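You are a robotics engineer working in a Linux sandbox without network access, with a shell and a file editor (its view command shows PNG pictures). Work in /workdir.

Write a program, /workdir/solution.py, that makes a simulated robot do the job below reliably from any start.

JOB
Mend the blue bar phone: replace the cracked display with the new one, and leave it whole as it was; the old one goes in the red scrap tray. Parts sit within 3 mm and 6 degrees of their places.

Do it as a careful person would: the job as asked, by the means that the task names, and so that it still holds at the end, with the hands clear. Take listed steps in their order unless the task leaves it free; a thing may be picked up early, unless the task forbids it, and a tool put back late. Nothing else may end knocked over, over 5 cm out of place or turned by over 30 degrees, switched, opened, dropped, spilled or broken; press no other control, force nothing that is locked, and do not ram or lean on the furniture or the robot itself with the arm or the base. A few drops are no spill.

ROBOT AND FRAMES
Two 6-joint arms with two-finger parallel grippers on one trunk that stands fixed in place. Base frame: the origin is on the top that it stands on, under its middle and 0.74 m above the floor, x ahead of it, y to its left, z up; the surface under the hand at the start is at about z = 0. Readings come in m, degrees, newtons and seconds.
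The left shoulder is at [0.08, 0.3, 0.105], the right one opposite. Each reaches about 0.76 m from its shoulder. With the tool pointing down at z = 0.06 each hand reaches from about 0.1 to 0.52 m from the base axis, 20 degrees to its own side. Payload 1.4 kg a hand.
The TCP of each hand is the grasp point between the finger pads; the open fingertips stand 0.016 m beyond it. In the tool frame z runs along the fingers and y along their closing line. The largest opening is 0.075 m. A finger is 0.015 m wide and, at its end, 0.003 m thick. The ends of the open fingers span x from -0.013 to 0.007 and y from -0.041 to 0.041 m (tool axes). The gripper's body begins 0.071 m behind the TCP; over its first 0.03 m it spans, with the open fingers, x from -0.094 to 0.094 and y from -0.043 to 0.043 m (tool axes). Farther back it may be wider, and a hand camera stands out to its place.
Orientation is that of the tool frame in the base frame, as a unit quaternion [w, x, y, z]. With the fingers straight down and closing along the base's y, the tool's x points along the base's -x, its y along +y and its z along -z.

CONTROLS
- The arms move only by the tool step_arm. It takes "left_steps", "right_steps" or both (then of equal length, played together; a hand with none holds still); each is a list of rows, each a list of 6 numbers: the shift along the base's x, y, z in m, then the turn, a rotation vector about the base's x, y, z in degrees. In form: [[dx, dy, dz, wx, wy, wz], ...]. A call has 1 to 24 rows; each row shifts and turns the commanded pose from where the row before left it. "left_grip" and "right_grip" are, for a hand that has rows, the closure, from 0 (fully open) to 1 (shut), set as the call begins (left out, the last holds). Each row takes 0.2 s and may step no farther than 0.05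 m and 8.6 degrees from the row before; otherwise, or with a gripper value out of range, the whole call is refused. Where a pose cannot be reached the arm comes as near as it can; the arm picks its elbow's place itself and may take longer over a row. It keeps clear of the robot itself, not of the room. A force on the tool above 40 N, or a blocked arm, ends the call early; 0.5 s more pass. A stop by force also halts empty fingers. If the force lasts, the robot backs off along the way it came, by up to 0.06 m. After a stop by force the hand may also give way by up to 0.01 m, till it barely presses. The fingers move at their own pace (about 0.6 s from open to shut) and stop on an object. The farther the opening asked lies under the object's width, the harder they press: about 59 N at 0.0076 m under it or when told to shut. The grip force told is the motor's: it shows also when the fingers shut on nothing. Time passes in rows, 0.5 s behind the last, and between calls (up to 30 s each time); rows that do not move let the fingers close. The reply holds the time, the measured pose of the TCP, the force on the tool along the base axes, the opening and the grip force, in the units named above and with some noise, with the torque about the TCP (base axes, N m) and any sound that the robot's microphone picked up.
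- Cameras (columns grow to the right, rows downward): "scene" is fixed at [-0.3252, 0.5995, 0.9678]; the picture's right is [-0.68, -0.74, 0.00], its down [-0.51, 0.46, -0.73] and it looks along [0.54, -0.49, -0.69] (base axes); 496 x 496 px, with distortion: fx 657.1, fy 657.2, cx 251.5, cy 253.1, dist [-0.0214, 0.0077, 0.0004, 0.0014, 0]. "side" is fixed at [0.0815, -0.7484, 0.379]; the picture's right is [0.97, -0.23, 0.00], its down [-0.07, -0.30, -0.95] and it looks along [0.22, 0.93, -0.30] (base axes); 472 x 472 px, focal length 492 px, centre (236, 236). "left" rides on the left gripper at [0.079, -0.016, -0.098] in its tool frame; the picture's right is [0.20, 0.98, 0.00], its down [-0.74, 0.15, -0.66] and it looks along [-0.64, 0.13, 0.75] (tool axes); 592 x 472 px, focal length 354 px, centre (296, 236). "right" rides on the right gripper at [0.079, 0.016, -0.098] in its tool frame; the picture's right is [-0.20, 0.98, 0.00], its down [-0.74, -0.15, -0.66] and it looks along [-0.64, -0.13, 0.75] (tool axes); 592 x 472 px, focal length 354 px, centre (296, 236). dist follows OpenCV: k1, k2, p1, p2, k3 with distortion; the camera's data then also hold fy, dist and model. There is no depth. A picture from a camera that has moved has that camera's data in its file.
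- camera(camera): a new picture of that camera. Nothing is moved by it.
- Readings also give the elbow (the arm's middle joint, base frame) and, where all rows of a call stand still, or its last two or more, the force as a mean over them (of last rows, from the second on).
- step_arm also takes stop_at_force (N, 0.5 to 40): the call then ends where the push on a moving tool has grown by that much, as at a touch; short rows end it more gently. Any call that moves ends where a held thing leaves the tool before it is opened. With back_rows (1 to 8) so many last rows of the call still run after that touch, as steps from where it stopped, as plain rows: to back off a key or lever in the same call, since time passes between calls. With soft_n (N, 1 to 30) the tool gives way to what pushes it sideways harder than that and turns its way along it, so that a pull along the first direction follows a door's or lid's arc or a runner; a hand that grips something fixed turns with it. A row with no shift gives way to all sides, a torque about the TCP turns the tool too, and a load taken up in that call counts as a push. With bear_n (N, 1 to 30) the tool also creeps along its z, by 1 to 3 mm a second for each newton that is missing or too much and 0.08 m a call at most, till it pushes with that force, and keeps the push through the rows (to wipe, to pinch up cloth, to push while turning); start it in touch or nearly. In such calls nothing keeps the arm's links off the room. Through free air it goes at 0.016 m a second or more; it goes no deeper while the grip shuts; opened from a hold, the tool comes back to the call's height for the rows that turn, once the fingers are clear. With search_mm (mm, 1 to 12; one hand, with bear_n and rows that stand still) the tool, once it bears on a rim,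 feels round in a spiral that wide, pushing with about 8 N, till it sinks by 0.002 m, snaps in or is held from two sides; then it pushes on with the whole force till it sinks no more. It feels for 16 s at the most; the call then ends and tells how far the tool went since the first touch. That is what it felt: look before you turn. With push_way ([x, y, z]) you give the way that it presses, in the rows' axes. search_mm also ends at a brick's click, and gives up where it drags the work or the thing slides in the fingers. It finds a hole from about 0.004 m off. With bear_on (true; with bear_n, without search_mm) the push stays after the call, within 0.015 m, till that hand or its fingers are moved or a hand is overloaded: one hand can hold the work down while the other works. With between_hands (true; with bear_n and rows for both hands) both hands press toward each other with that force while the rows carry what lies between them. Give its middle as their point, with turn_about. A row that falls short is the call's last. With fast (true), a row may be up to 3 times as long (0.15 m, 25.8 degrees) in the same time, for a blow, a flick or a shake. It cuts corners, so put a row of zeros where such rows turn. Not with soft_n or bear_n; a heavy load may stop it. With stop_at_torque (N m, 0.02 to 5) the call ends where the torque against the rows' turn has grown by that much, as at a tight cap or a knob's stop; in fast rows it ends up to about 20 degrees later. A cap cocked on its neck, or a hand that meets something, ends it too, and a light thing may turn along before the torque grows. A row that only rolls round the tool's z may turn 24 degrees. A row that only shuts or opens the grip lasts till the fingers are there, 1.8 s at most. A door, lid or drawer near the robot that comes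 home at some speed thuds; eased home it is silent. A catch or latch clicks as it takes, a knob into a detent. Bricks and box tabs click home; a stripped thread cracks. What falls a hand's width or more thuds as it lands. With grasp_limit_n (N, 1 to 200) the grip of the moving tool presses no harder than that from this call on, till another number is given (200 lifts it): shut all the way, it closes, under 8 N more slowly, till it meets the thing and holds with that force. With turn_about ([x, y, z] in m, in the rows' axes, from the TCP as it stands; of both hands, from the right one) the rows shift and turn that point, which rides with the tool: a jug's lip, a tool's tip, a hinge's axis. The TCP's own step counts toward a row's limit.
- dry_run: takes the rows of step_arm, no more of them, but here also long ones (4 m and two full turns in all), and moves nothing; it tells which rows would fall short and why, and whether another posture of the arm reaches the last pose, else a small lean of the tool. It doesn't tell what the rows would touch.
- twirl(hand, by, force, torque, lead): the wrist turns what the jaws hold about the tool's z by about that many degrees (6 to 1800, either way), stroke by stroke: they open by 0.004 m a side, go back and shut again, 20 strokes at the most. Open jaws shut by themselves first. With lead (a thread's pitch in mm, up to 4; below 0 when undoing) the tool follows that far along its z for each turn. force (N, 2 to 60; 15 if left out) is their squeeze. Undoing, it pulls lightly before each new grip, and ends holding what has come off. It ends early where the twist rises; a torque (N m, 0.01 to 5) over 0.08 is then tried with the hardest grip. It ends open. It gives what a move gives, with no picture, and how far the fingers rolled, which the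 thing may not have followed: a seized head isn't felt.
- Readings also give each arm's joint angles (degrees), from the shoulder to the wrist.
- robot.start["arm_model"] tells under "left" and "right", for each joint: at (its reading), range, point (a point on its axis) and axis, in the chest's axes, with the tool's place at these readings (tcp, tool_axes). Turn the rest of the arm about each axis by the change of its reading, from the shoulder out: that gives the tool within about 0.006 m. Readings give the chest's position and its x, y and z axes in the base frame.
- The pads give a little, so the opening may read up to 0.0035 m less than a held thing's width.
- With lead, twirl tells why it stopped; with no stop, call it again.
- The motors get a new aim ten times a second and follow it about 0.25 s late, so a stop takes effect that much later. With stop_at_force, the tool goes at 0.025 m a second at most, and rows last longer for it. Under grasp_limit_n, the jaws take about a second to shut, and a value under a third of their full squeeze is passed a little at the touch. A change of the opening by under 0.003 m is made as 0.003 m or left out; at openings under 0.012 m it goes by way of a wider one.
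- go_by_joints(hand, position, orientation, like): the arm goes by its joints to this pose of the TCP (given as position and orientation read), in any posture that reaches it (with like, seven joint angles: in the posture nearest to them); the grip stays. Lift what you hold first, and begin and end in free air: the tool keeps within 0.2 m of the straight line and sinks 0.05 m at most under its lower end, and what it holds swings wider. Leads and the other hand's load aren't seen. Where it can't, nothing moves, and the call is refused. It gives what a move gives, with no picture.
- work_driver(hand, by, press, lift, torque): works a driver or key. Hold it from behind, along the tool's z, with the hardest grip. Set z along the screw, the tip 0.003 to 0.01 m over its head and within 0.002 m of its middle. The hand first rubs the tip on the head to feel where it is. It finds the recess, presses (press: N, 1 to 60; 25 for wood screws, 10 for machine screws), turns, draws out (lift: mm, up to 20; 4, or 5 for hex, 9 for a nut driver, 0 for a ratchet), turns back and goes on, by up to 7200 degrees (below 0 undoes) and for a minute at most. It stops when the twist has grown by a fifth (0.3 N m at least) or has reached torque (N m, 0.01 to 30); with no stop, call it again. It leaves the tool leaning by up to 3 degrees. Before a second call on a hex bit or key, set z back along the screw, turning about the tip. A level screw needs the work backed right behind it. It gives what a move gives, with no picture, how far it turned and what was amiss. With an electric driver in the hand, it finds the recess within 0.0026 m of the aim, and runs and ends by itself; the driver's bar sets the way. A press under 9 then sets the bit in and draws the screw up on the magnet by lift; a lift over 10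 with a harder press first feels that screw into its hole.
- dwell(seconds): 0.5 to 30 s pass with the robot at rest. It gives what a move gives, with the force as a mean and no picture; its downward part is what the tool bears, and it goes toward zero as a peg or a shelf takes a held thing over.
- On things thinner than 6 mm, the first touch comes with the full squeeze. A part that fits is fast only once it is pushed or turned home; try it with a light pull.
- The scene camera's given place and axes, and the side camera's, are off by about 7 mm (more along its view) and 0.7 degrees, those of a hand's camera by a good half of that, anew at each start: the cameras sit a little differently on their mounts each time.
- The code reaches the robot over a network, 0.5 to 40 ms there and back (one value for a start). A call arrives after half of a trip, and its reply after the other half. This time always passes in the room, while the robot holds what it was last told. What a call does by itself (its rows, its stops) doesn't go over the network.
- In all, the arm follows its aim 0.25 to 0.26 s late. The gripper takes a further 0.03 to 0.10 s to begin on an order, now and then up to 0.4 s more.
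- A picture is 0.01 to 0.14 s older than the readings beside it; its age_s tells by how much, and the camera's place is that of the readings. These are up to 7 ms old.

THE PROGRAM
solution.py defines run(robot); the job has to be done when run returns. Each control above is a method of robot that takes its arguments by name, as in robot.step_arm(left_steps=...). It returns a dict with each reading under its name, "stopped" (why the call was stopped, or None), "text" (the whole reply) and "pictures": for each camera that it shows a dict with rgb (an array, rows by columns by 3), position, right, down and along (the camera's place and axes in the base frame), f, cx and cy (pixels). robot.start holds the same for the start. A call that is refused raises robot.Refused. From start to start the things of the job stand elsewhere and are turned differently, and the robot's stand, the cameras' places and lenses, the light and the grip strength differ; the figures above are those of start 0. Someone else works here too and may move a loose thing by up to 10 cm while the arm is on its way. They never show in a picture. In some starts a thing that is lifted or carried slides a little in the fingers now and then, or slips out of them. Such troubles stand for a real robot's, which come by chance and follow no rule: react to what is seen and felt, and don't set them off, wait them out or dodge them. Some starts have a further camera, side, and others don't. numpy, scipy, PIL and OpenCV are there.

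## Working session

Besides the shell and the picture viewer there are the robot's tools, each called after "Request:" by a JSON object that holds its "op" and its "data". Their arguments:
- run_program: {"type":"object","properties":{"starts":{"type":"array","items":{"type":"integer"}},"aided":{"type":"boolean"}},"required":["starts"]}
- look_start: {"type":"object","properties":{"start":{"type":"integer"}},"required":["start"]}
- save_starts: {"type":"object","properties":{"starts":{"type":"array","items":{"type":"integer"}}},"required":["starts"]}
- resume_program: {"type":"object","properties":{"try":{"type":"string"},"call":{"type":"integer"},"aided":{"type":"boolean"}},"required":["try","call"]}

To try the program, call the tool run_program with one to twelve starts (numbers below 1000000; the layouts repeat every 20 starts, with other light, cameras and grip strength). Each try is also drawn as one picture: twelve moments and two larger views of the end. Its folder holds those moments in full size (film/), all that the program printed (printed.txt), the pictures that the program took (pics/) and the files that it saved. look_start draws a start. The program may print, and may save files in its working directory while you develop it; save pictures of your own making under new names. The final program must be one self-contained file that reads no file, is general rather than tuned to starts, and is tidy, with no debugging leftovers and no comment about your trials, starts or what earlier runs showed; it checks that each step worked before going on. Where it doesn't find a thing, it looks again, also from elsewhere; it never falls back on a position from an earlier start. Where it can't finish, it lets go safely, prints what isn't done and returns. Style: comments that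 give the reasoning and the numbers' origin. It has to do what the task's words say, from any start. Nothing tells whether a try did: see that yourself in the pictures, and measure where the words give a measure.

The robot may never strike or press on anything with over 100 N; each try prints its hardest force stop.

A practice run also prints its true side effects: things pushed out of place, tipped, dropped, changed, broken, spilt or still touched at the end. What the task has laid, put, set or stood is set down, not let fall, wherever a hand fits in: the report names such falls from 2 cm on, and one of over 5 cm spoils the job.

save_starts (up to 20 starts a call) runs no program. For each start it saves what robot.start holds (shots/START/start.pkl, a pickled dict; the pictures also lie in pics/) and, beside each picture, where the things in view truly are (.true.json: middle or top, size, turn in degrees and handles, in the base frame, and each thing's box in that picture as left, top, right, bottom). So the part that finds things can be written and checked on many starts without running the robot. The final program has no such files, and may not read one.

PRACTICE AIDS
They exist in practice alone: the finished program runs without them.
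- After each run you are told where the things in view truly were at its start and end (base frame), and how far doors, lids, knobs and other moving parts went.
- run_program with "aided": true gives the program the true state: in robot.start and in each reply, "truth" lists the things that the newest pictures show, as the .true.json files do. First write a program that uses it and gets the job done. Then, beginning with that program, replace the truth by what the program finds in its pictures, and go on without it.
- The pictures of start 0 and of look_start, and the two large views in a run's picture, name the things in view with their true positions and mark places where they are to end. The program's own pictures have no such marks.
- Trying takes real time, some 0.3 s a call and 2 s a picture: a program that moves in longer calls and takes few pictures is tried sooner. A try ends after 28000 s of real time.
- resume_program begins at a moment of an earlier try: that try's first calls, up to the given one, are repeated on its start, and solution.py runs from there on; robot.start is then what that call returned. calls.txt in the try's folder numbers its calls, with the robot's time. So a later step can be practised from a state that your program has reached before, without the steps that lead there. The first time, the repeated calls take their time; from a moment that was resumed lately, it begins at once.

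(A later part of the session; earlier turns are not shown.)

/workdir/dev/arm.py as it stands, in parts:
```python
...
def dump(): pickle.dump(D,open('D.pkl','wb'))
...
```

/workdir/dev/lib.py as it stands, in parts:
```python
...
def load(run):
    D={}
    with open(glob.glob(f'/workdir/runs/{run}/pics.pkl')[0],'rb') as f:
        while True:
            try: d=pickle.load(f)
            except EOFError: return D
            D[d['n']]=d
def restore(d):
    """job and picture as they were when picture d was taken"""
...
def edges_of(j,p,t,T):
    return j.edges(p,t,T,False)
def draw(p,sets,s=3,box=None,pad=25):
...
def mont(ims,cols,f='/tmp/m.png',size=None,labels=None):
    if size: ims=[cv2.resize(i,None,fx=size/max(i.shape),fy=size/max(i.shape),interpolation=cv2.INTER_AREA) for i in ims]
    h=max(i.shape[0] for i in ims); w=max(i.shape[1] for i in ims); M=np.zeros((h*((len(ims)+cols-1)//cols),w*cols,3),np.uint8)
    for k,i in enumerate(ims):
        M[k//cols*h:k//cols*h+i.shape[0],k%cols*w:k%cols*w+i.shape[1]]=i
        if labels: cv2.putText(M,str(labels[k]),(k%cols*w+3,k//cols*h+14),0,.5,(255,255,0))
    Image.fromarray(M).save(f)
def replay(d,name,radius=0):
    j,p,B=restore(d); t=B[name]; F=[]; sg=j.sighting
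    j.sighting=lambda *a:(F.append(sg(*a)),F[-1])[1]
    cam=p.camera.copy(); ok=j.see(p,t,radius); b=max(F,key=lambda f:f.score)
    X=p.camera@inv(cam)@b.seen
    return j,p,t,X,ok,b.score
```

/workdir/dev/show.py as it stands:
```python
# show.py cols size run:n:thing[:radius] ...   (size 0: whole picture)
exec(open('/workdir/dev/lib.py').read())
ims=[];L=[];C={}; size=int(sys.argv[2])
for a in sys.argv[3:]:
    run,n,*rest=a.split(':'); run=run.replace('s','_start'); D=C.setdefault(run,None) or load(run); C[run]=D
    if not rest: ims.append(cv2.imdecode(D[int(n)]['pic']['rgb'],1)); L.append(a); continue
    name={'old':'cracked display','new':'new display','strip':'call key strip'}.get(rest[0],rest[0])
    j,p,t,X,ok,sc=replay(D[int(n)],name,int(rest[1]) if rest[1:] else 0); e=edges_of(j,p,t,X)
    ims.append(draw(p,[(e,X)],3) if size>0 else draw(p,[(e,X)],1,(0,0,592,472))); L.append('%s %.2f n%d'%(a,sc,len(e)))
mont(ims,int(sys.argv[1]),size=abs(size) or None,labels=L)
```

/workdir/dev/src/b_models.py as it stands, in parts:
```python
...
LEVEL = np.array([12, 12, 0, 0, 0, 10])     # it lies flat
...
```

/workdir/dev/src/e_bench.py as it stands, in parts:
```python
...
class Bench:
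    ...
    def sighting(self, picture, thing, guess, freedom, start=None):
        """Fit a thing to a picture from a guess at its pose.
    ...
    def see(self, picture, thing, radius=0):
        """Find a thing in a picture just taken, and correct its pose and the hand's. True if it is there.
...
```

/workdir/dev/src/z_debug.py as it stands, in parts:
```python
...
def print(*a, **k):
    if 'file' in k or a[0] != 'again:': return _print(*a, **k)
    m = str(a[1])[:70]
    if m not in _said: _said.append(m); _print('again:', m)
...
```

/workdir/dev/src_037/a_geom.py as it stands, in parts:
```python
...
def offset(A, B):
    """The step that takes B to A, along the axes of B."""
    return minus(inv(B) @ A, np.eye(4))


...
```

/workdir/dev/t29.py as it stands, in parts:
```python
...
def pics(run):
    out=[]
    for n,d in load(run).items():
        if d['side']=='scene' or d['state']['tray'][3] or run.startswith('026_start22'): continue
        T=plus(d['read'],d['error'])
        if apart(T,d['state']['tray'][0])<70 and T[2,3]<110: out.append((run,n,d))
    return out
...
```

```bash
cd /workdir/runs; ls -d *start13 *start33 *start53; for d in $(ls -d *start13 *start33| tail -4); do echo $d; grep 'see tray\|plan.*tray\|lay.*tray' $d/log.txt | cut -c1-200; done; grep 'see tray' 041_start53/log.txt; grep -n 'dry_run' 041_start53/calls.txt | tail -3 | cut -c1-900
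```

```text
018_start13
020_start33
021_start33
023_start13
023_start33
025_start13
041_start53
021_start33
  44   106    #18 see tray ok 0.91/0.91/23 (157 250 0.0 y-86 t0.0) derr [0.8 0.2 -3.3 0.1 -0.7 0.2] true(163 239 0 y3 t0)
 106   185    plan right grasp(-5 0 19.7 y0 t20.0) -> tray (158 235 4.0 y64 t0.0)
 119   202    plan right grasp(-5 -0 19.1 y-0 t20.2) -> tray (158 235 4.0 y94 t0.0)
 119   202 lay  right cracked display tray (158 235 4.0 y94 t0.0)
 122   211    #35 see tray ok 0.82/0.69/23 (154 247 0.0 y-86 t0.0) derr [0.5 -0.8 -7.9 -1.1 -0.8 0.1] true(163 239 0 y3 t0)
 124   214    plan right grasp(-6 -0 19.5 y-0 t20.2) -> tray (155 232 4.0 y64 t0.0)
 124   214 lay  right cracked display tray (155 232 4.0 y64 t0.0)
 126   216    #36 see tray ok 0.74/0.70/29 (157 245 0.0 y-86 t0.0) derr [0.2 -0.2 -2.1 0.2 -1.1 0.1] true(163 239 0 y3 t0)
 129   220    plan right grasp(-6 0 19.3 y-0 t20.4) -> tray (158 231 4.0 y94 t0.0)
 129   220 lay  right cracked display tray (158 231 4.0 y94 t0.0)
 131   222    #37 see tray ok 0.80/0.71/20 (156 246 0.0 y-87 t0.0) derr [-0.9 -0.4 1.5 -0.2 1.1 -0.0] true(163 239 0 y3 t0)
 142   234    #38 see tray ok 0.86/0.56/22 (157 248 0.0 y-87 t0.0) derr [0.0 0.9 -1.7 1.1 0.0 -0.0] true(163 239 0 y3 t0)
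023_start13
  47   103    #18 see tray ok 0.96/0.48/3 (158 250 0.0 y-86 t0.0) derr [1.4 1.2 0.2 -0.4 -1.1 0.4] true(163 239 0 y3 t0)
023_start33
  47   103    #18 see tray ok 0.91/0.91/26 (159 250 0.0 y-86 t0.0) derr [1.2 0.3 -7.4 0.1 -0.9 0.2] true(163 239 0 y3 t0)
025_start13
  47   109    #18 see tray ok 0.95/0.94/29 (157 248 0.0 y-86 t0.0) derr [1.0 -0.3 -3.9 0.3 -1.0 0.2] true(163 239 0 y3 t0)
 223   228    plan left grasp(0 0 19.0 y-90 t0.0) -> tray (168 236 4.0 y4 t0.0)
 241   261    plan left grasp(0 1 18.6 y-90 t0.1) -> tray (158 226 4.0 y4 t0.0)
 241   261 lay  left cracked display tray (158 226 4.0 y4 t0.0)
 252   285    plan left grasp(0 0 19.0 y-90 t0.0) -> tray (168 236 4.0 y4 t0.0)
 270   317    plan left grasp(0 -1 19.1 y-90 t0.3) -> tray (158 226 4.0 y4 t0.0)
 270   317 lay  left cracked display tray (158 226 4.0 y4 t0.0)
 272   319    #47 see tray ok 0.89/0.84/26 (163 230 0.0 y-89 t0.0) derr [3.8 0.3 -0.4 0.3 -2.9 -0.2] true(163 239 0 y3 t0)
 284   332    #48 see tray ok 0.96/0.00/1 (162 230 0.0 y-89 t0.0) derr [-1.0 -0.1 0.4 0.0 0.7 -0.0] true(163 239 0 y3 t0)
  47   109    #18 see tray ok 0.99/0.53/2 (158 249 0.0 y-87 t0.0) derr [0.4 -1.6 4.8 -0.9 -0.4 0.1] true(163 239 0 y3 t0)
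153:153 185.8 s dry_run
154:154 185.9 s dry_run
155:155 185.9 s dry_run
```

View /workdir/runs/041_start53/film.png

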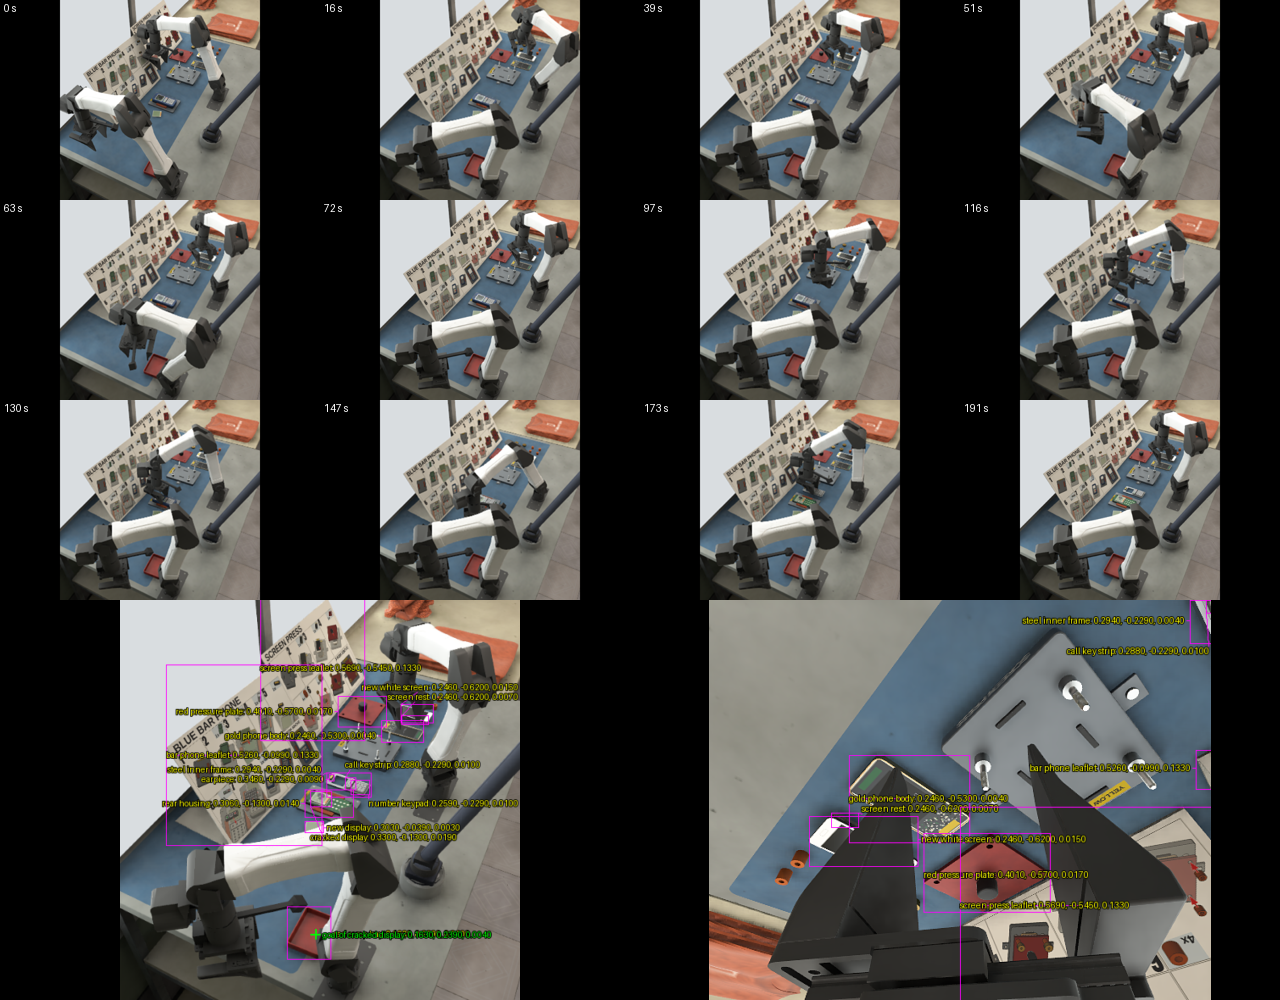

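```bash
cd /workdir/runs; F="grep -v reaches\|route.str\|would.fall\|nudge\|relax\|settle\|see.phone\|skim\|.lift"; $F 041_start52/log.txt | tail -32 | cut -c1-200; echo; $F 041_start50/log.txt | tail -18 | cut -c1-200;  echo; $F 041_start51/log.txt | tail -18 | cut -c1-200
```

```text
 166   273    steer [0.9 1.2 0.3 0.3 0.3 0.1]
 167   275    grip [0.0 15.0] -> 43.2 at (209 -31 19.3 y-45 t0.4)
 168   277    grip [0.0 22.0] -> 42.8 at (209 -31 19.3 y-45 t0.4)
 170   278    #40 see cracked ok 0.98/0.00/1 in hand [1.0 -0.1 -18.8 -0.5 0.3 89.2]
 171   278    plan left grasp(-0 1 18.8 y-89 t0.5) -> tray (275 45 4.0 y28 t0.0)
 171   278 lay  left cracked display tray (275 45 4.0 y28 t0.0)
 173   282    #41 see cracked ok 1.00/0.00/1 in hand [1.0 -0.1 -18.7 -0.6 0.3 89.3]
 173   282    #41 see tray ok 0.99/0.18/2 (264 46 0.0 y-31 t0.0) derr [0.9 -0.8 2.5 -0.8 -0.7 -0.0] true(271 56 0 y-122 t0)
 179   288    touch_down lag 5.0 f [-2.0 -0.5 2.8] miss [0.3 -1.6 1.0 -0.4 -0.4 0.1]
 181   291    grip [51.8] -> 52.0 at (264 45 24.1 y-61 t0.8)
 184   293    #42 see tray ok 0.99/0.00/1 (266 45 0.0 y-32 t0.0) derr [0.3 -0.1 0.7 -0.2 -0.4 -0.0] true(271 56 0 y-122 t0)
 184   293    #42 see cracked ok 0.99/0.54/2 (265 46 4.0 y29 t0.0) derr [-1.4 -0.3 -1.4 -0.1 1.3 0.2] true(274 56 4 y28 t0)
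 187   293    plan left grasp(-3 0 19.6 y0 t10.0) -> phone (376 -74 16.3 y1 t0.0)
 187   293 pick  left new display (-3 0 19.6 y0 t10.0)
 189   299    grip [53.6] -> 52.0 at (110 12 76.2 y-78 t10.0)
 190   299    #43 see new dis ok 1.00/0.08/2 (113 -29 0.0 y-77 t0.0) derr [1.9 1.0 -5.4 1.8 -1.7 -0.3] true(127 -15 0 y-78 t0)
 192   302    grip [49.6] -> 49.0 at (112 -24 31.2 y-78 t9.6)
 193   302    #44 see new dis ok 1.00/0.00/1 (112 -29 0.0 y-77 t0.0) derr [0.8 0.5 -0.7 0.3 -0.4 0.1] true(127 -15 0 y-78 t0)
 201   308    #45 see new dis ok 0.99/0.00/1 (112 -30 0.0 y-77 t0.0) derr [-0.2 0.2 -0.1 0.1 0.2 0.0] true(127 -15 0 y-78 t0)
 201   308    steer [0.2 0.6 0.1 0.2 0.2 0.1]
 202   310    grip [0.0 15.0] -> 39.1 at (111 -27 19.7 y-77 t9.8)
 203   312    grip [0.0 22.0] -> 39.1 at (111 -27 19.7 y-77 t9.8)
 205   313    #46 see new dis ok 0.98/0.00/1 in hand [-0.4 0.2 -19.9 -0.0 9.8 -0.4]
 206   313    plan left grasp(-3 -0 19.6 y0 t9.8) -> phone (376 -74 16.3 y1 t0.0)
 206   313 insert  left new display
 207   313    INJECT drop at row 9 of 24
 209   313 MISHAP the left arm: injected: the held thing left the tool
 209   313 inspect  new display (216 -44 0.0 y-46 t0.3) 140.0 3.0
 212   325    grip [75.0] -> 74.8 at (157 59 134.0 y-60 t0.3)
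 213   325    #47 see new dis ok 0.97/0.85/25 (265 50 0.0 y29 t0.0) derr [-0.4 -0.4 -0.7 -0.3 0.8 0.3] true(226 -26 0 y-53 t0)
 213   325    #47 see new dis ok 0.96/0.30/24 (265 54 0.0 y28 t0.0) derr [0.9 1.3 -3.7 1.0 -0.6 -0.2] true(226 -26 0 y-53 t0)
 226   325 park  left

 155   278    #36 see cracked ok 0.95/0.91/89 (218 -35 0.0 y43 t0.0) derr [0.0 0.0 -0.0 0.0 -0.0 0.0] true(211 -31 0 y-51 t20)
 155   278    #36 see cracked ok 0.91/0.79/25 (218 -35 0.0 y43 t0.0) derr [0.0 0.0 -0.0 0.0 -0.0 0.0] true(211 -31 0 y-51 t20)
 155   278 check  keypad
 158   287    #37 see frame ok 0.99/0.18/2 (253 23 0.0 y-4 t0.0) derr [-0.2 1.1 -1.8 0.9 -0.0 -0.2] true(246 22 0 y-2 t0)
 158   287    misfit keypad [0.92 0.00] [0.36 -0.82 0.00 0.00 0.00 -0.31] TRUE rel [1.0 -0.2 -0.0] tilt 0 z [0.006, 0.013]
 158   287    confirm #37 keypad True score 0.99
 158   287    judge keypad frame TRUE rel [1.0 -0.2 -0.0] tilt 0 z [0.006, 0.013]
 158   287 check  call key strip
 161   289    #38 see frame ok 0.97/0.00/2 (255 21 0.0 y-4 t0.0) derr [-0.1 -2.0 0.4 -1.6 -0.0 -0.0] true(246 22 0 y-2 t0)
 161   289    misfit call ke [0.41 0.00] [-0.06 -0.38 0.00 0.00 0.00 0.21] TRUE rel [0.0 -1.2 -0.0] tilt 0 z [0.006, 0.013]
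 161   289    confirm #38 call key strip True score 0.83
 161   289    judge call key strip frame TRUE rel [0.0 -1.2 -0.0] tilt 0 z [0.006, 0.013]
 161   289 check  earpiece
 164   292    #39 see frame ok 1.00/0.42/2 (255 24 0.0 y-4 t0.0) derr [-0.2 -0.3 0.8 -0.2 0.3 0.0] true(246 22 0 y-2 t0)
 164   292    misfit earpiec [0.24 0.00] [-0.02 0.24 0.00 0.00 0.00 0.01] TRUE rel [-0.1 -0.2 -0.0] tilt 0 z [0.006, 0.011]
 164   292    confirm #39 earpiece True score 1.00
 164   292    judge earpiece frame TRUE rel [-0.1 -0.2 -0.0] tilt 0 z [0.006, 0.011]
 184   292 park  left

 352   472    #68 see frame ok 0.99/0.62/2 (339 -231 0.0 y-3 t0.0) derr [-1.0 0.1 -0.2 0.1 0.9 0.0] true(329 -220 0 y0 t0)
 354   476    grip [61.4] -> 61.0 at (329 -230 29.3 y-3 t0.3)
 355   476    #69 see frame ok 0.98/0.00/1 (338 -229 0.0 y-3 t0.0) derr [-0.4 -0.5 0.0 -0.1 0.2 -0.1] true(329 -220 0 y0 t0)
 359   479    #70 see frame ok 1.00/0.00/1 (338 -228 0.0 y-3 t0.0) derr [0.2 -0.2 0.2 0.1 -0.1 -0.1] true(329 -220 0 y0 t0)
 359   479    steer [0.7 0.9 0.2 0.2 0.2 0.2]
 360   481    grip [0.0 15.0] -> 50.6 at (331 -228 18.1 y-3 t0.4)
 361   483    grip [0.0 45.0] -> 50.4 at (331 -229 18.1 y-3 t0.4)
 363   484    #71 see frame ok 0.99/0.00/1 in hand [7.2 -0.1 -18.2 -0.5 0.1 -0.1]
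 364   484    plan right grasp(-7 -0 18.2 y0 t0.5) -> phone (356 -136 16.3 y-3 t0.0)
 364   484 insert  right frame
 365   484    INJECT drop at row 11 of 19
 367   484 MISHAP the right arm: injected: the held thing left the tool
 367   484 inspect  frame (337 -163 0.0 y-2 t0.2) 140.0 3.0
 369   491    grip [10.0] -> 9.9 at (330 -162 48.0 y-2 t0.6)
 371   497    grip [75.0] -> 74.5 at (226 -203 134.4 y20 t0.1)
 372   497    #72 see frame ok 0.83/0.81/57 (334 -175 -1.5 y-6 t5.4) derr [0.0 0.0 -0.0 0.0 -0.0 -0.0] true(333 -171 0 y-3 t26)
 372   497    #72 see frame ok 0.84/0.83/25 (334 -175 -5.1 y-5 t6.9) derr [0.0 -0.0 -0.0 -0.0 -0.0 -0.0] true(333 -171 0 y-3 t26)
 372   497 park  right
```

```bash
cd /workdir/dev; python3 show.py 3 0 041s52:47 041s50:36 041s51:72 041s52:47:new:140 041s50:36:old:140 041s51:72:frame:140 2>&1 | tail; python3 - <<E
exec(open('/workdir/dev/lib.py').read())
ims=[]
for r,n,name in (('041_start52',47,'new display'),('041_start50',36,'cracked display'),('041_start51',72,'frame')):
    D=load(r); j,p,t,X,ok,sc=replay(D[n],name,140); e=edges_of(j,p,t,X)
    ims.append(draw(p,[(e,X)],3,pad=60))
    print(r,ok,sc,len(e))
mont(ims,3,size=520)
E
```

```text
041_start52 True 0.9714285714285714 61
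041_start50 True 0.9578059071729957 235
041_start51 True 0.834319526627219 173
```

View /tmp/m.png

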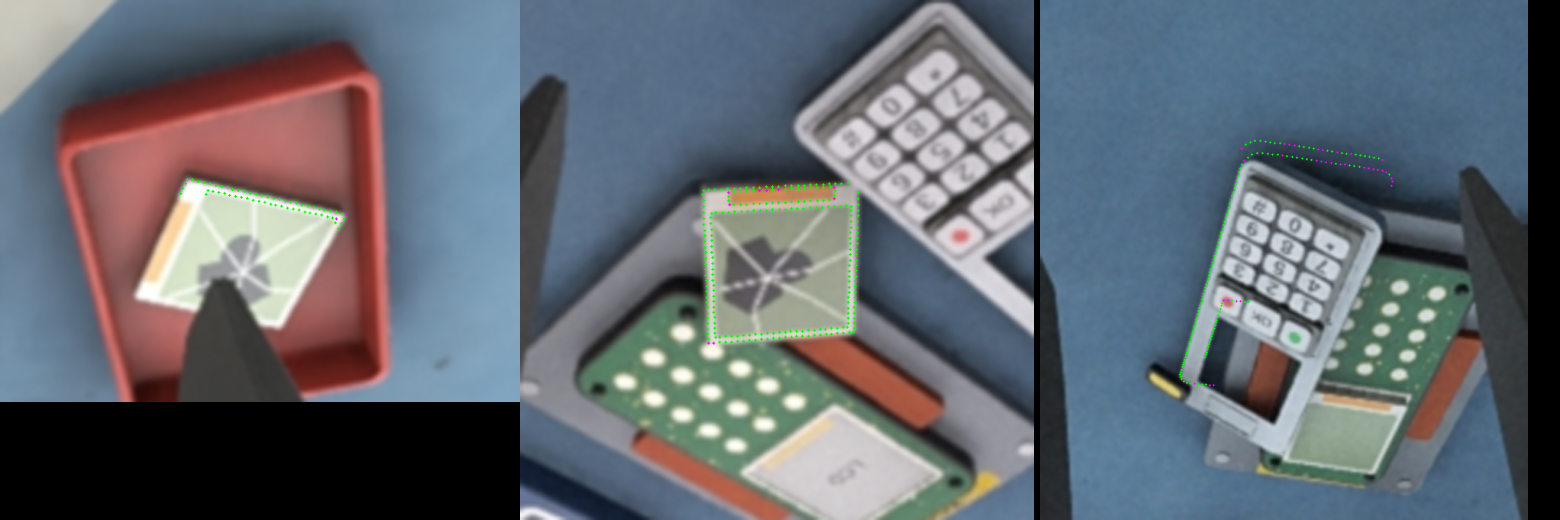

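```bash
cd /workdir/runs; grep -n '#3[56] ' 041_start50/log.txt | cut -c1-200; grep 'see phone' 041_start50/log.txt | head -3 | cut -c1-200;  F="grep -v reaches\|route.str\|would.fall\|nudge\|relax\|settle\|see.phone\|skim\|.lift"; $F 041_start47/log.txt | grep -n 'insert  .* new display' ; $F 041_start47/log.txt | awk '/insert  .* new display/{c++} c>=2' | head -60 | cut -c1-190
```

```text
134: 146   263    #35 see cracked ok 0.97/0.00/1 in hand [-0.4 0.1 -18.6 -0.5 0.3 -0.3]
146: 155   278    #36 see phone ok 0.84/0.57/25 (259 -80 0.0 y-2 t0.0) derr [6.0 4.6 2.1 -0.0 -0.9 0.0] true(256 -80 8 y0 t0)
147: 155   278    #36 see cracked ok 0.95/0.91/89 (218 -35 0.0 y43 t0.0) derr [0.0 0.0 -0.0 0.0 -0.0 0.0] true(211 -31 0 y-51 t20)
148: 155   278    #36 see phone ok 0.84/0.56/25 (259 -80 0.0 y-2 t0.0) derr [-0.0 -0.1 0.0 -0.0 0.0 0.0] true(256 -80 8 y0 t0)
149: 155   278    #36 see cracked ok 0.91/0.79/25 (218 -35 0.0 y43 t0.0) derr [0.0 0.0 -0.0 0.0 -0.0 0.0] true(211 -31 0 y-51 t20)
  41    92    #16 see phone ok 0.88/0.52/25 (259 -80 0.0 y-2 t0.0) derr [11.7 11.9 -0.2 2.8 2.4 -1.0] true(256 -80 8 y0 t0)
  60   156    #19 see phone ok 0.99/0.00/1 (259 -80 0.0 y-2 t0.0) derr [1.4 -4.2 6.1 1.2 1.7 0.5] true(256 -80 8 y0 t0)
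  63   160    #20 see phone ok 0.98/0.00/1 (259 -80 0.0 y-2 t0.0) derr [1.3 -2.3 -1.0 -0.4 0.2 -0.2] true(256 -80 8 y0 t0)
145: 235   348 insert  left new display
184: 274   407 insert  left new display
216: 327   480 insert  left new display
251: 429   569 insert  left new display
 274   407 insert  left new display
 276   412    #64 see new dis ok 0.97/0.00/1 in hand [-0.1 -0.0 -18.4 -0.2 -0.3 -0.3]
 278   414    #65 see new dis ok 0.98/0.00/1 in hand [-0.1 0.0 -18.3 -0.3 -0.2 -0.4]
 285   421    touch_down lag 4.6 f [0.2 0.0 4.4] miss [1.9 -0.7 1.5 -0.3 -0.5 -0.1]
 286   421    #66 see new dis ok 0.93/0.91/25 in hand [0.0 0.0 -18.5 -0.2 -0.4 -0.3]
 286   421    misfit new dis [2.40 1.78] [2.40 -0.74 1.40 -0.30 -0.72 -0.01] TRUE rel [3.0 -1.0 0.0] tilt 1 z [0.017, 0.023]
 298   432    touch_down lag 4.6 f [0.9 -0.8 3.9] miss [0.1 0.2 0.5 -0.1 -0.2 -0.0]
 299   432    #67 see new dis ok 0.99/0.00/1 in hand [-0.1 -0.0 -18.4 -0.0 -0.2 -0.2]
 299   432    misfit new dis [0.45 0.64] [-0.16 0.45 0.44 0.23 0.32 -0.01] TRUE rel [0.0 1.0 0.0] tilt 0 z [0.016, 0.022]
 301   436    grip [48.3] -> 48.2 at (287 124 35.4 y1 t0.6)
 304   438 check  new display
 308   449    grip [75.0] -> 74.9 at (280 88 67.4 y-100 t0.4)
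 309   449    confirm #69 new display False score 0.66
 309   449    #69 see new dis ok 0.67/0.67/25 (286 124 16.3 y0 t1.1) derr [-0.0 0.0 0.0 0.0 0.0 0.0] true(280 120 16 y0 t0)
 309   449    #69 see new dis ok 0.67/0.67/25 (287 125 19.3 y0 t2.5) derr [-0.0 -0.0 -0.0 0.0 0.0 -0.0] true(280 120 16 y0 t0)
 309   449    misfit new dis [1.81 4.25] [0.34 1.77 2.98 -1.41 -2.06 -0.13] TRUE rel [0.0 0.0 0.0] tilt 0 z [0.016, 0.022]
 309   449    judge new display table TRUE rel [0.0 0.0 0.0] tilt 0 z [0.016, 0.022]
 311   449    plan left grasp(-0 0 19.0 y0 t0.0) -> phone (287 123 16.3 y0 t0.0)
 311   449 pick  left new display (-0 0 19.0 y0 t0.0)
 314   459    grip [53.6] -> 54.1 at (259 147 92.2 y0 t2.4)
 315   459    #70 see new dis ok 0.94/0.85/89 (287 124 15.2 y0 t0.6) derr [0.0 0.0 0.0 0.0 -0.0 0.0] true(280 120 16 y0 t0)
 315   459    #70 see new dis ok 0.95/0.85/25 (287 124 15.1 y0 t0.6) derr [-0.0 0.0 0.0 0.0 0.0 0.0] true(280 120 16 y0 t0)
 317   465    grip [49.6] -> 50.2 at (286 127 45.4 y0 t0.5)
 318   465    #71 see new dis ok 0.90/0.65/25 (286 124 16.5 y0 t0.3) derr [0.0 -0.0 -0.0 -0.0 0.0 -0.0] true(280 120 16 y0 t0)
 318   465    #71 see new dis ok 0.90/0.69/25 (286 124 16.5 y0 t0.3) derr [-0.0 0.0 -0.0 -0.0 0.0 0.0] true(280 120 16 y0 t0)
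 322   472    #72 see new dis ok 0.98/0.00/1 (286 124 16.6 y1 t0.3) derr [0.0 -0.0 -0.0 -0.0 -0.0 -0.0] true(280 120 16 y0 t0)
 322   472    #72 see new dis ok 0.98/0.00/1 (286 124 16.6 y1 t0.2) derr [-0.0 0.0 0.0 -0.0 0.0 0.0] true(280 120 16 y0 t0)
 322   472    steer [0.4 0.0 0.2 0.2 0.1 0.1]
 323   477    grip [0.0 15.0] -> 39.3 at (287 124 35.4 y0 t0.3)
 324   478    grip [0.0 22.0] -> 39.3 at (287 124 35.5 y0 t0.2)
 326   480    #73 see new dis ok 0.99/0.00/1 in hand [-0.2 0.3 -16.8 5.8 -0.3 -0.4]
 327   480    plan left grasp(0 1 16.8 y0 t5.8) -> phone (287 123 16.3 y0 t0.0)
 327   480 insert  left new display
 329   481    #74 see new dis ok 0.94/0.93/25 in hand [-0.1 0.3 -16.9 5.9 -0.4 -0.4]
 331   484    #75 see new dis ok 0.94/0.92/25 in hand [-0.1 0.3 -16.9 5.9 -0.3 -0.5]
 336   489    touch_down lag 4.4 f [-0.2 0.1 2.9] miss [-0.6 -0.0 4.3 0.1 0.1 0.0]
 337   489    #76 see new dis ok 0.94/0.93/25 in hand [-0.1 0.3 -16.9 5.9 -0.3 -0.5]
 337   489    misfit new dis [0.57 4.43] [-0.30 0.56 4.32 -0.11 0.21 -0.02] TRUE rel [0.0 1.0 0.0] tilt 0 z [0.02, 0.026]
 347   499    touch_down lag 4.8 f [0.1 -0.7 3.3] miss [-0.3 0.2 4.4 -0.1 -0.0 0.1]
 348   499    #77 see new dis ok 0.95/0.58/22 in hand [-0.1 0.3 -16.9 6.0 -0.4 -0.4]
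 348   499    misfit new dis [0.62 4.34] [-0.59 -0.55 4.26 0.14 -0.08 0.08] TRUE rel [0.0 0.0 0.0] tilt 0 z [0.02, 0.026]
 357   508    touch_down lag 5.2 f [0.2 0.3 3.2] miss [-0.1 -0.3 4.2 -0.2 -0.2 -0.2]
 358   508    #78 see new dis ok 0.94/0.94/25 in hand [-0.1 0.3 -16.9 5.9 -0.3 -0.5]
 358   508    misfit new dis [0.72 4.49] [0.50 0.70 4.31 -0.26 -0.24 0.06] TRUE rel [1.0 1.0 0.0] tilt 0 z [0.02, 0.026]
 367   517    touch_down lag 5.5 f [0.7 0.0 4.4] miss [0.1 0.3 4.3 0.1 -0.0 0.2]
 368   517    #79 see new dis ok 0.92/0.53/25 in hand [-1.3 -0.2 -15.3 6.1 0.9 -0.2]
 368   517    misfit new dis [0.91 6.29] [-0.80 -0.44 5.81 0.20 1.06 0.30] TRUE rel [1.0 0.0 0.0] tilt 0 z [0.02, 0.026]
 374   523    touch_down lag 5.2 f [-0.2 1.0 3.2] miss [0.7 0.2 5.7 0.1 -0.1 -0.1]
 375   523    #80 see new dis ok 0.97/0.00/1 in hand [-0.5 0.2 -16.4 5.4 0.1 -0.8]
 375   523    misfit new dis [2.01 5.33] [1.80 0.98 4.80 -0.53 -0.89 -0.60] TRUE rel [2.0 1.0 0.0] tilt 1 z [0.02, 0.026]
 383   531    touch_down lag 4.5 f [0.6 -1.4 4.5] miss [0.2 -0.5 3.2 -0.2 0.2 -0.1]
 384   531    #81 see new dis ok 0.99/0.00/1 in hand [-0.4 0.2 -16.5 5.6 -0.0 -0.6]
 384   531    misfit new dis [1.95 3.06] [-1.15 -1.90 2.96 -0.05 0.21 -0.12] TRUE rel [-1.0 -2.0 0.0] tilt 0 z [0.018, 0.024]
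 392   538    touch_down lag 5.1 f [-1.1 0.6 3.5] miss [0.5 0.6 4.5 0.0 -0.2 0.1]
 393   538    #82 see new dis ok 0.98/0.00/1 in hand [-0.4 0.3 -16.5 5.4 0.0 -0.8]
 393   538    misfit new dis [1.40 4.72] [1.39 1.02 4.56 -0.11 -0.31 0.03] TRUE rel [2.0 1.0 0.0] tilt 1 z [0.02, 0.026]
 400   545    touch_down lag 5.5 f [1.4 -0.2 2.9] miss [0.2 -0.2 4.7 -0.1 0.0 0.0]
 401   545    #83 see new dis ok 0.94/0.92/25 in hand [-0.2 0.3 -16.8 5.7 -0.2 -0.5]
 401   545    misfit new dis [0.57 4.36] [0.44 0.36 4.20 0.32 -0.14 0.37] TRUE rel [1.0 0.0 1.0] tilt 0 z [0.02, 0.026]
 414   557    touch_down lag 7.3 f [1.4 -0.5 3.7] miss [1.2 -0.2 2.8 -0.0 0.2 0.1]
```

```bash
cd /workdir/dev; python3 - <<E
exec(open('/workdir/dev/lib.py').read())
ims=[]
D=load('041_start47')
for n in (68,69):
    j,p,B=restore(D[n]); ok=j.see(p,j.phone); t=j.new
    s=j.sighting(p,t,t.target,LEVEL); e=edges_of(j,p,t,s.seen)
    print(n,ok,s.score,len(e),offset(s.true,t.target))
    ims.append(draw(p,[(e,s.seen)],4,pad=40))
mont(ims,2,size=640)
E
```

```text
68 True 0.8578431372549019 204 [0.3 0.6 0.  0.  0.  0. ]
69 True 0.6627218934911243 169 [ 0.1 -0.1  0.   0.   0.  -0. ]
```

View /tmp/m.png

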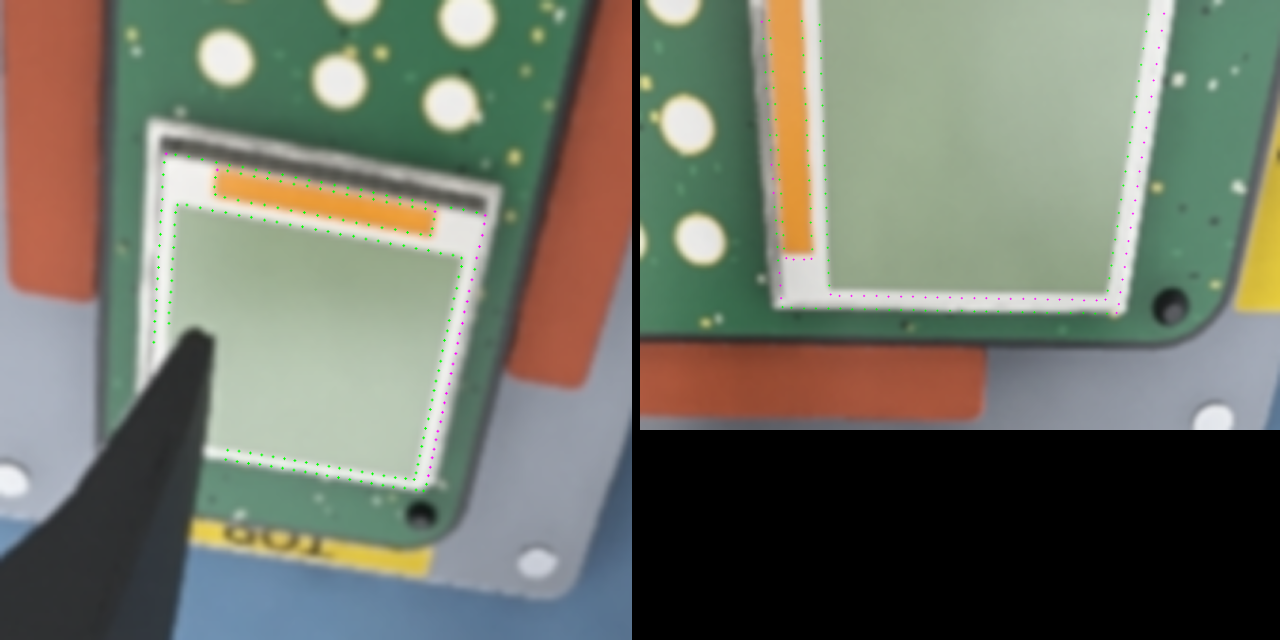

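```bash
cd /workdir/dev; cp -r src src_041; cat t30.py | head -50; cat > t41.py <<'E'
# first looks at fallen things, replayed
exec(open('/workdir/dev/lib.py').read())
N={'phone': 'rear housing', 'tray': 'red scrap tray', 'cover': 'blue front cover', 'frame': 'steel inner frame', 'keypad': 'number keypad'}
if not os.path.exists('/tmp/fallen.pkl'):
    out=[]
    for run in sorted(os.path.basename(os.path.dirname(f)) for f in glob.glob('/workdir/runs/0[234]*/pics.pkl')):
        if run<'026': continue
        try: D=load(run)
        except Exception as e: print(run,e); continue
        for n,d in D.items():
            if d['side']=='scene' or d['state']['phone'][3]: continue
            for name,(T,b,f,lost) in d['state'].items():
                if b=='table' and f[2]>0 and name!='phone': out.append((run,n,name,lost,d))
    pickle.dump(out,open('/tmp/fallen.pkl','wb'))
out=pickle.load(open('/tmp/fallen.pkl','rb')); print(len(out))
import collections; print(collections.Counter((o[2],o[3]) for o in out))
E
python3 t41.py
```

```text
# regression: replay 'see' for the things the run looked at; usage t30.py tag [runs glob]
exec(open('/workdir/dev/lib.py').read())
import re
from multiprocessing import Pool
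N={'cracked':'cracked display','new dis':'new display','call ke':'call key strip','earpiec':'earpiece'}
def one(run):
    D=load(run); out={}; last=None
    for l in open(f'/workdir/runs/{run}/log.txt'):
        m=re.search(r'#(\d+) see (.*?) (ok|NO) ([-\d.]+)',l)
        if not m: continue
        n,name=int(m[1]),N.get(m[2],m[2])
        if n not in D or (run,n,name) in out: continue
        if n!=last: j,p,B=restore(D[n]); last=n; F=[]; sg=j.sighting; j.sighting=lambda *a,sg=sg,F=F:(F.append(sg(*a)),F[-1])[1]
        F.clear(); ok=j.see(p,B[name],130 if name=='tray' else 0); out[run,n,name]=max(f.score for f in F),B[name].pose,float(m[4])
    return out
runs=[f.split('/')[3] for f in sorted(glob.glob('/workdir/runs/%s/pics.pkl'%(sys.argv[2] if sys.argv[2:] else '025*')))]
R={}
with Pool(2) as P:
    for r in P.map(one,runs,1): R.update(r)
pickle.dump(R,open('/tmp/reg_%s.pkl'%sys.argv[1],'wb'))
for name in sorted({k[2] for k in R}):
    A=np.array([(v[0],v[2]) for k,v in R.items() if k[2]==name]); print(name,len(A),np.percentile(A[:,0],[0,10,50]).round(2).tolist(),'was',np.percentile(A[:,1],[0,10,50]).round(2).tolist())
print([(k,round(float(v[0]),2),v[2]) for k,v in R.items() if v[0]<v[2]-.1 and v[0]<.8])
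1754
Counter({('earpiece', False): 646, ('call key strip', False): 393, ('keypad', False): 150, ('cracked display', True): 130, ('new display', False): 126, ('frame', False): 109, ('cover', False): 72, ('cracked display', False): 41, ('earpiece', True): 26, ('call key strip', True): 22, ('frame', True): 16, ('new display', True): 12, ('cover', True): 9, ('keypad', True): 2})
```

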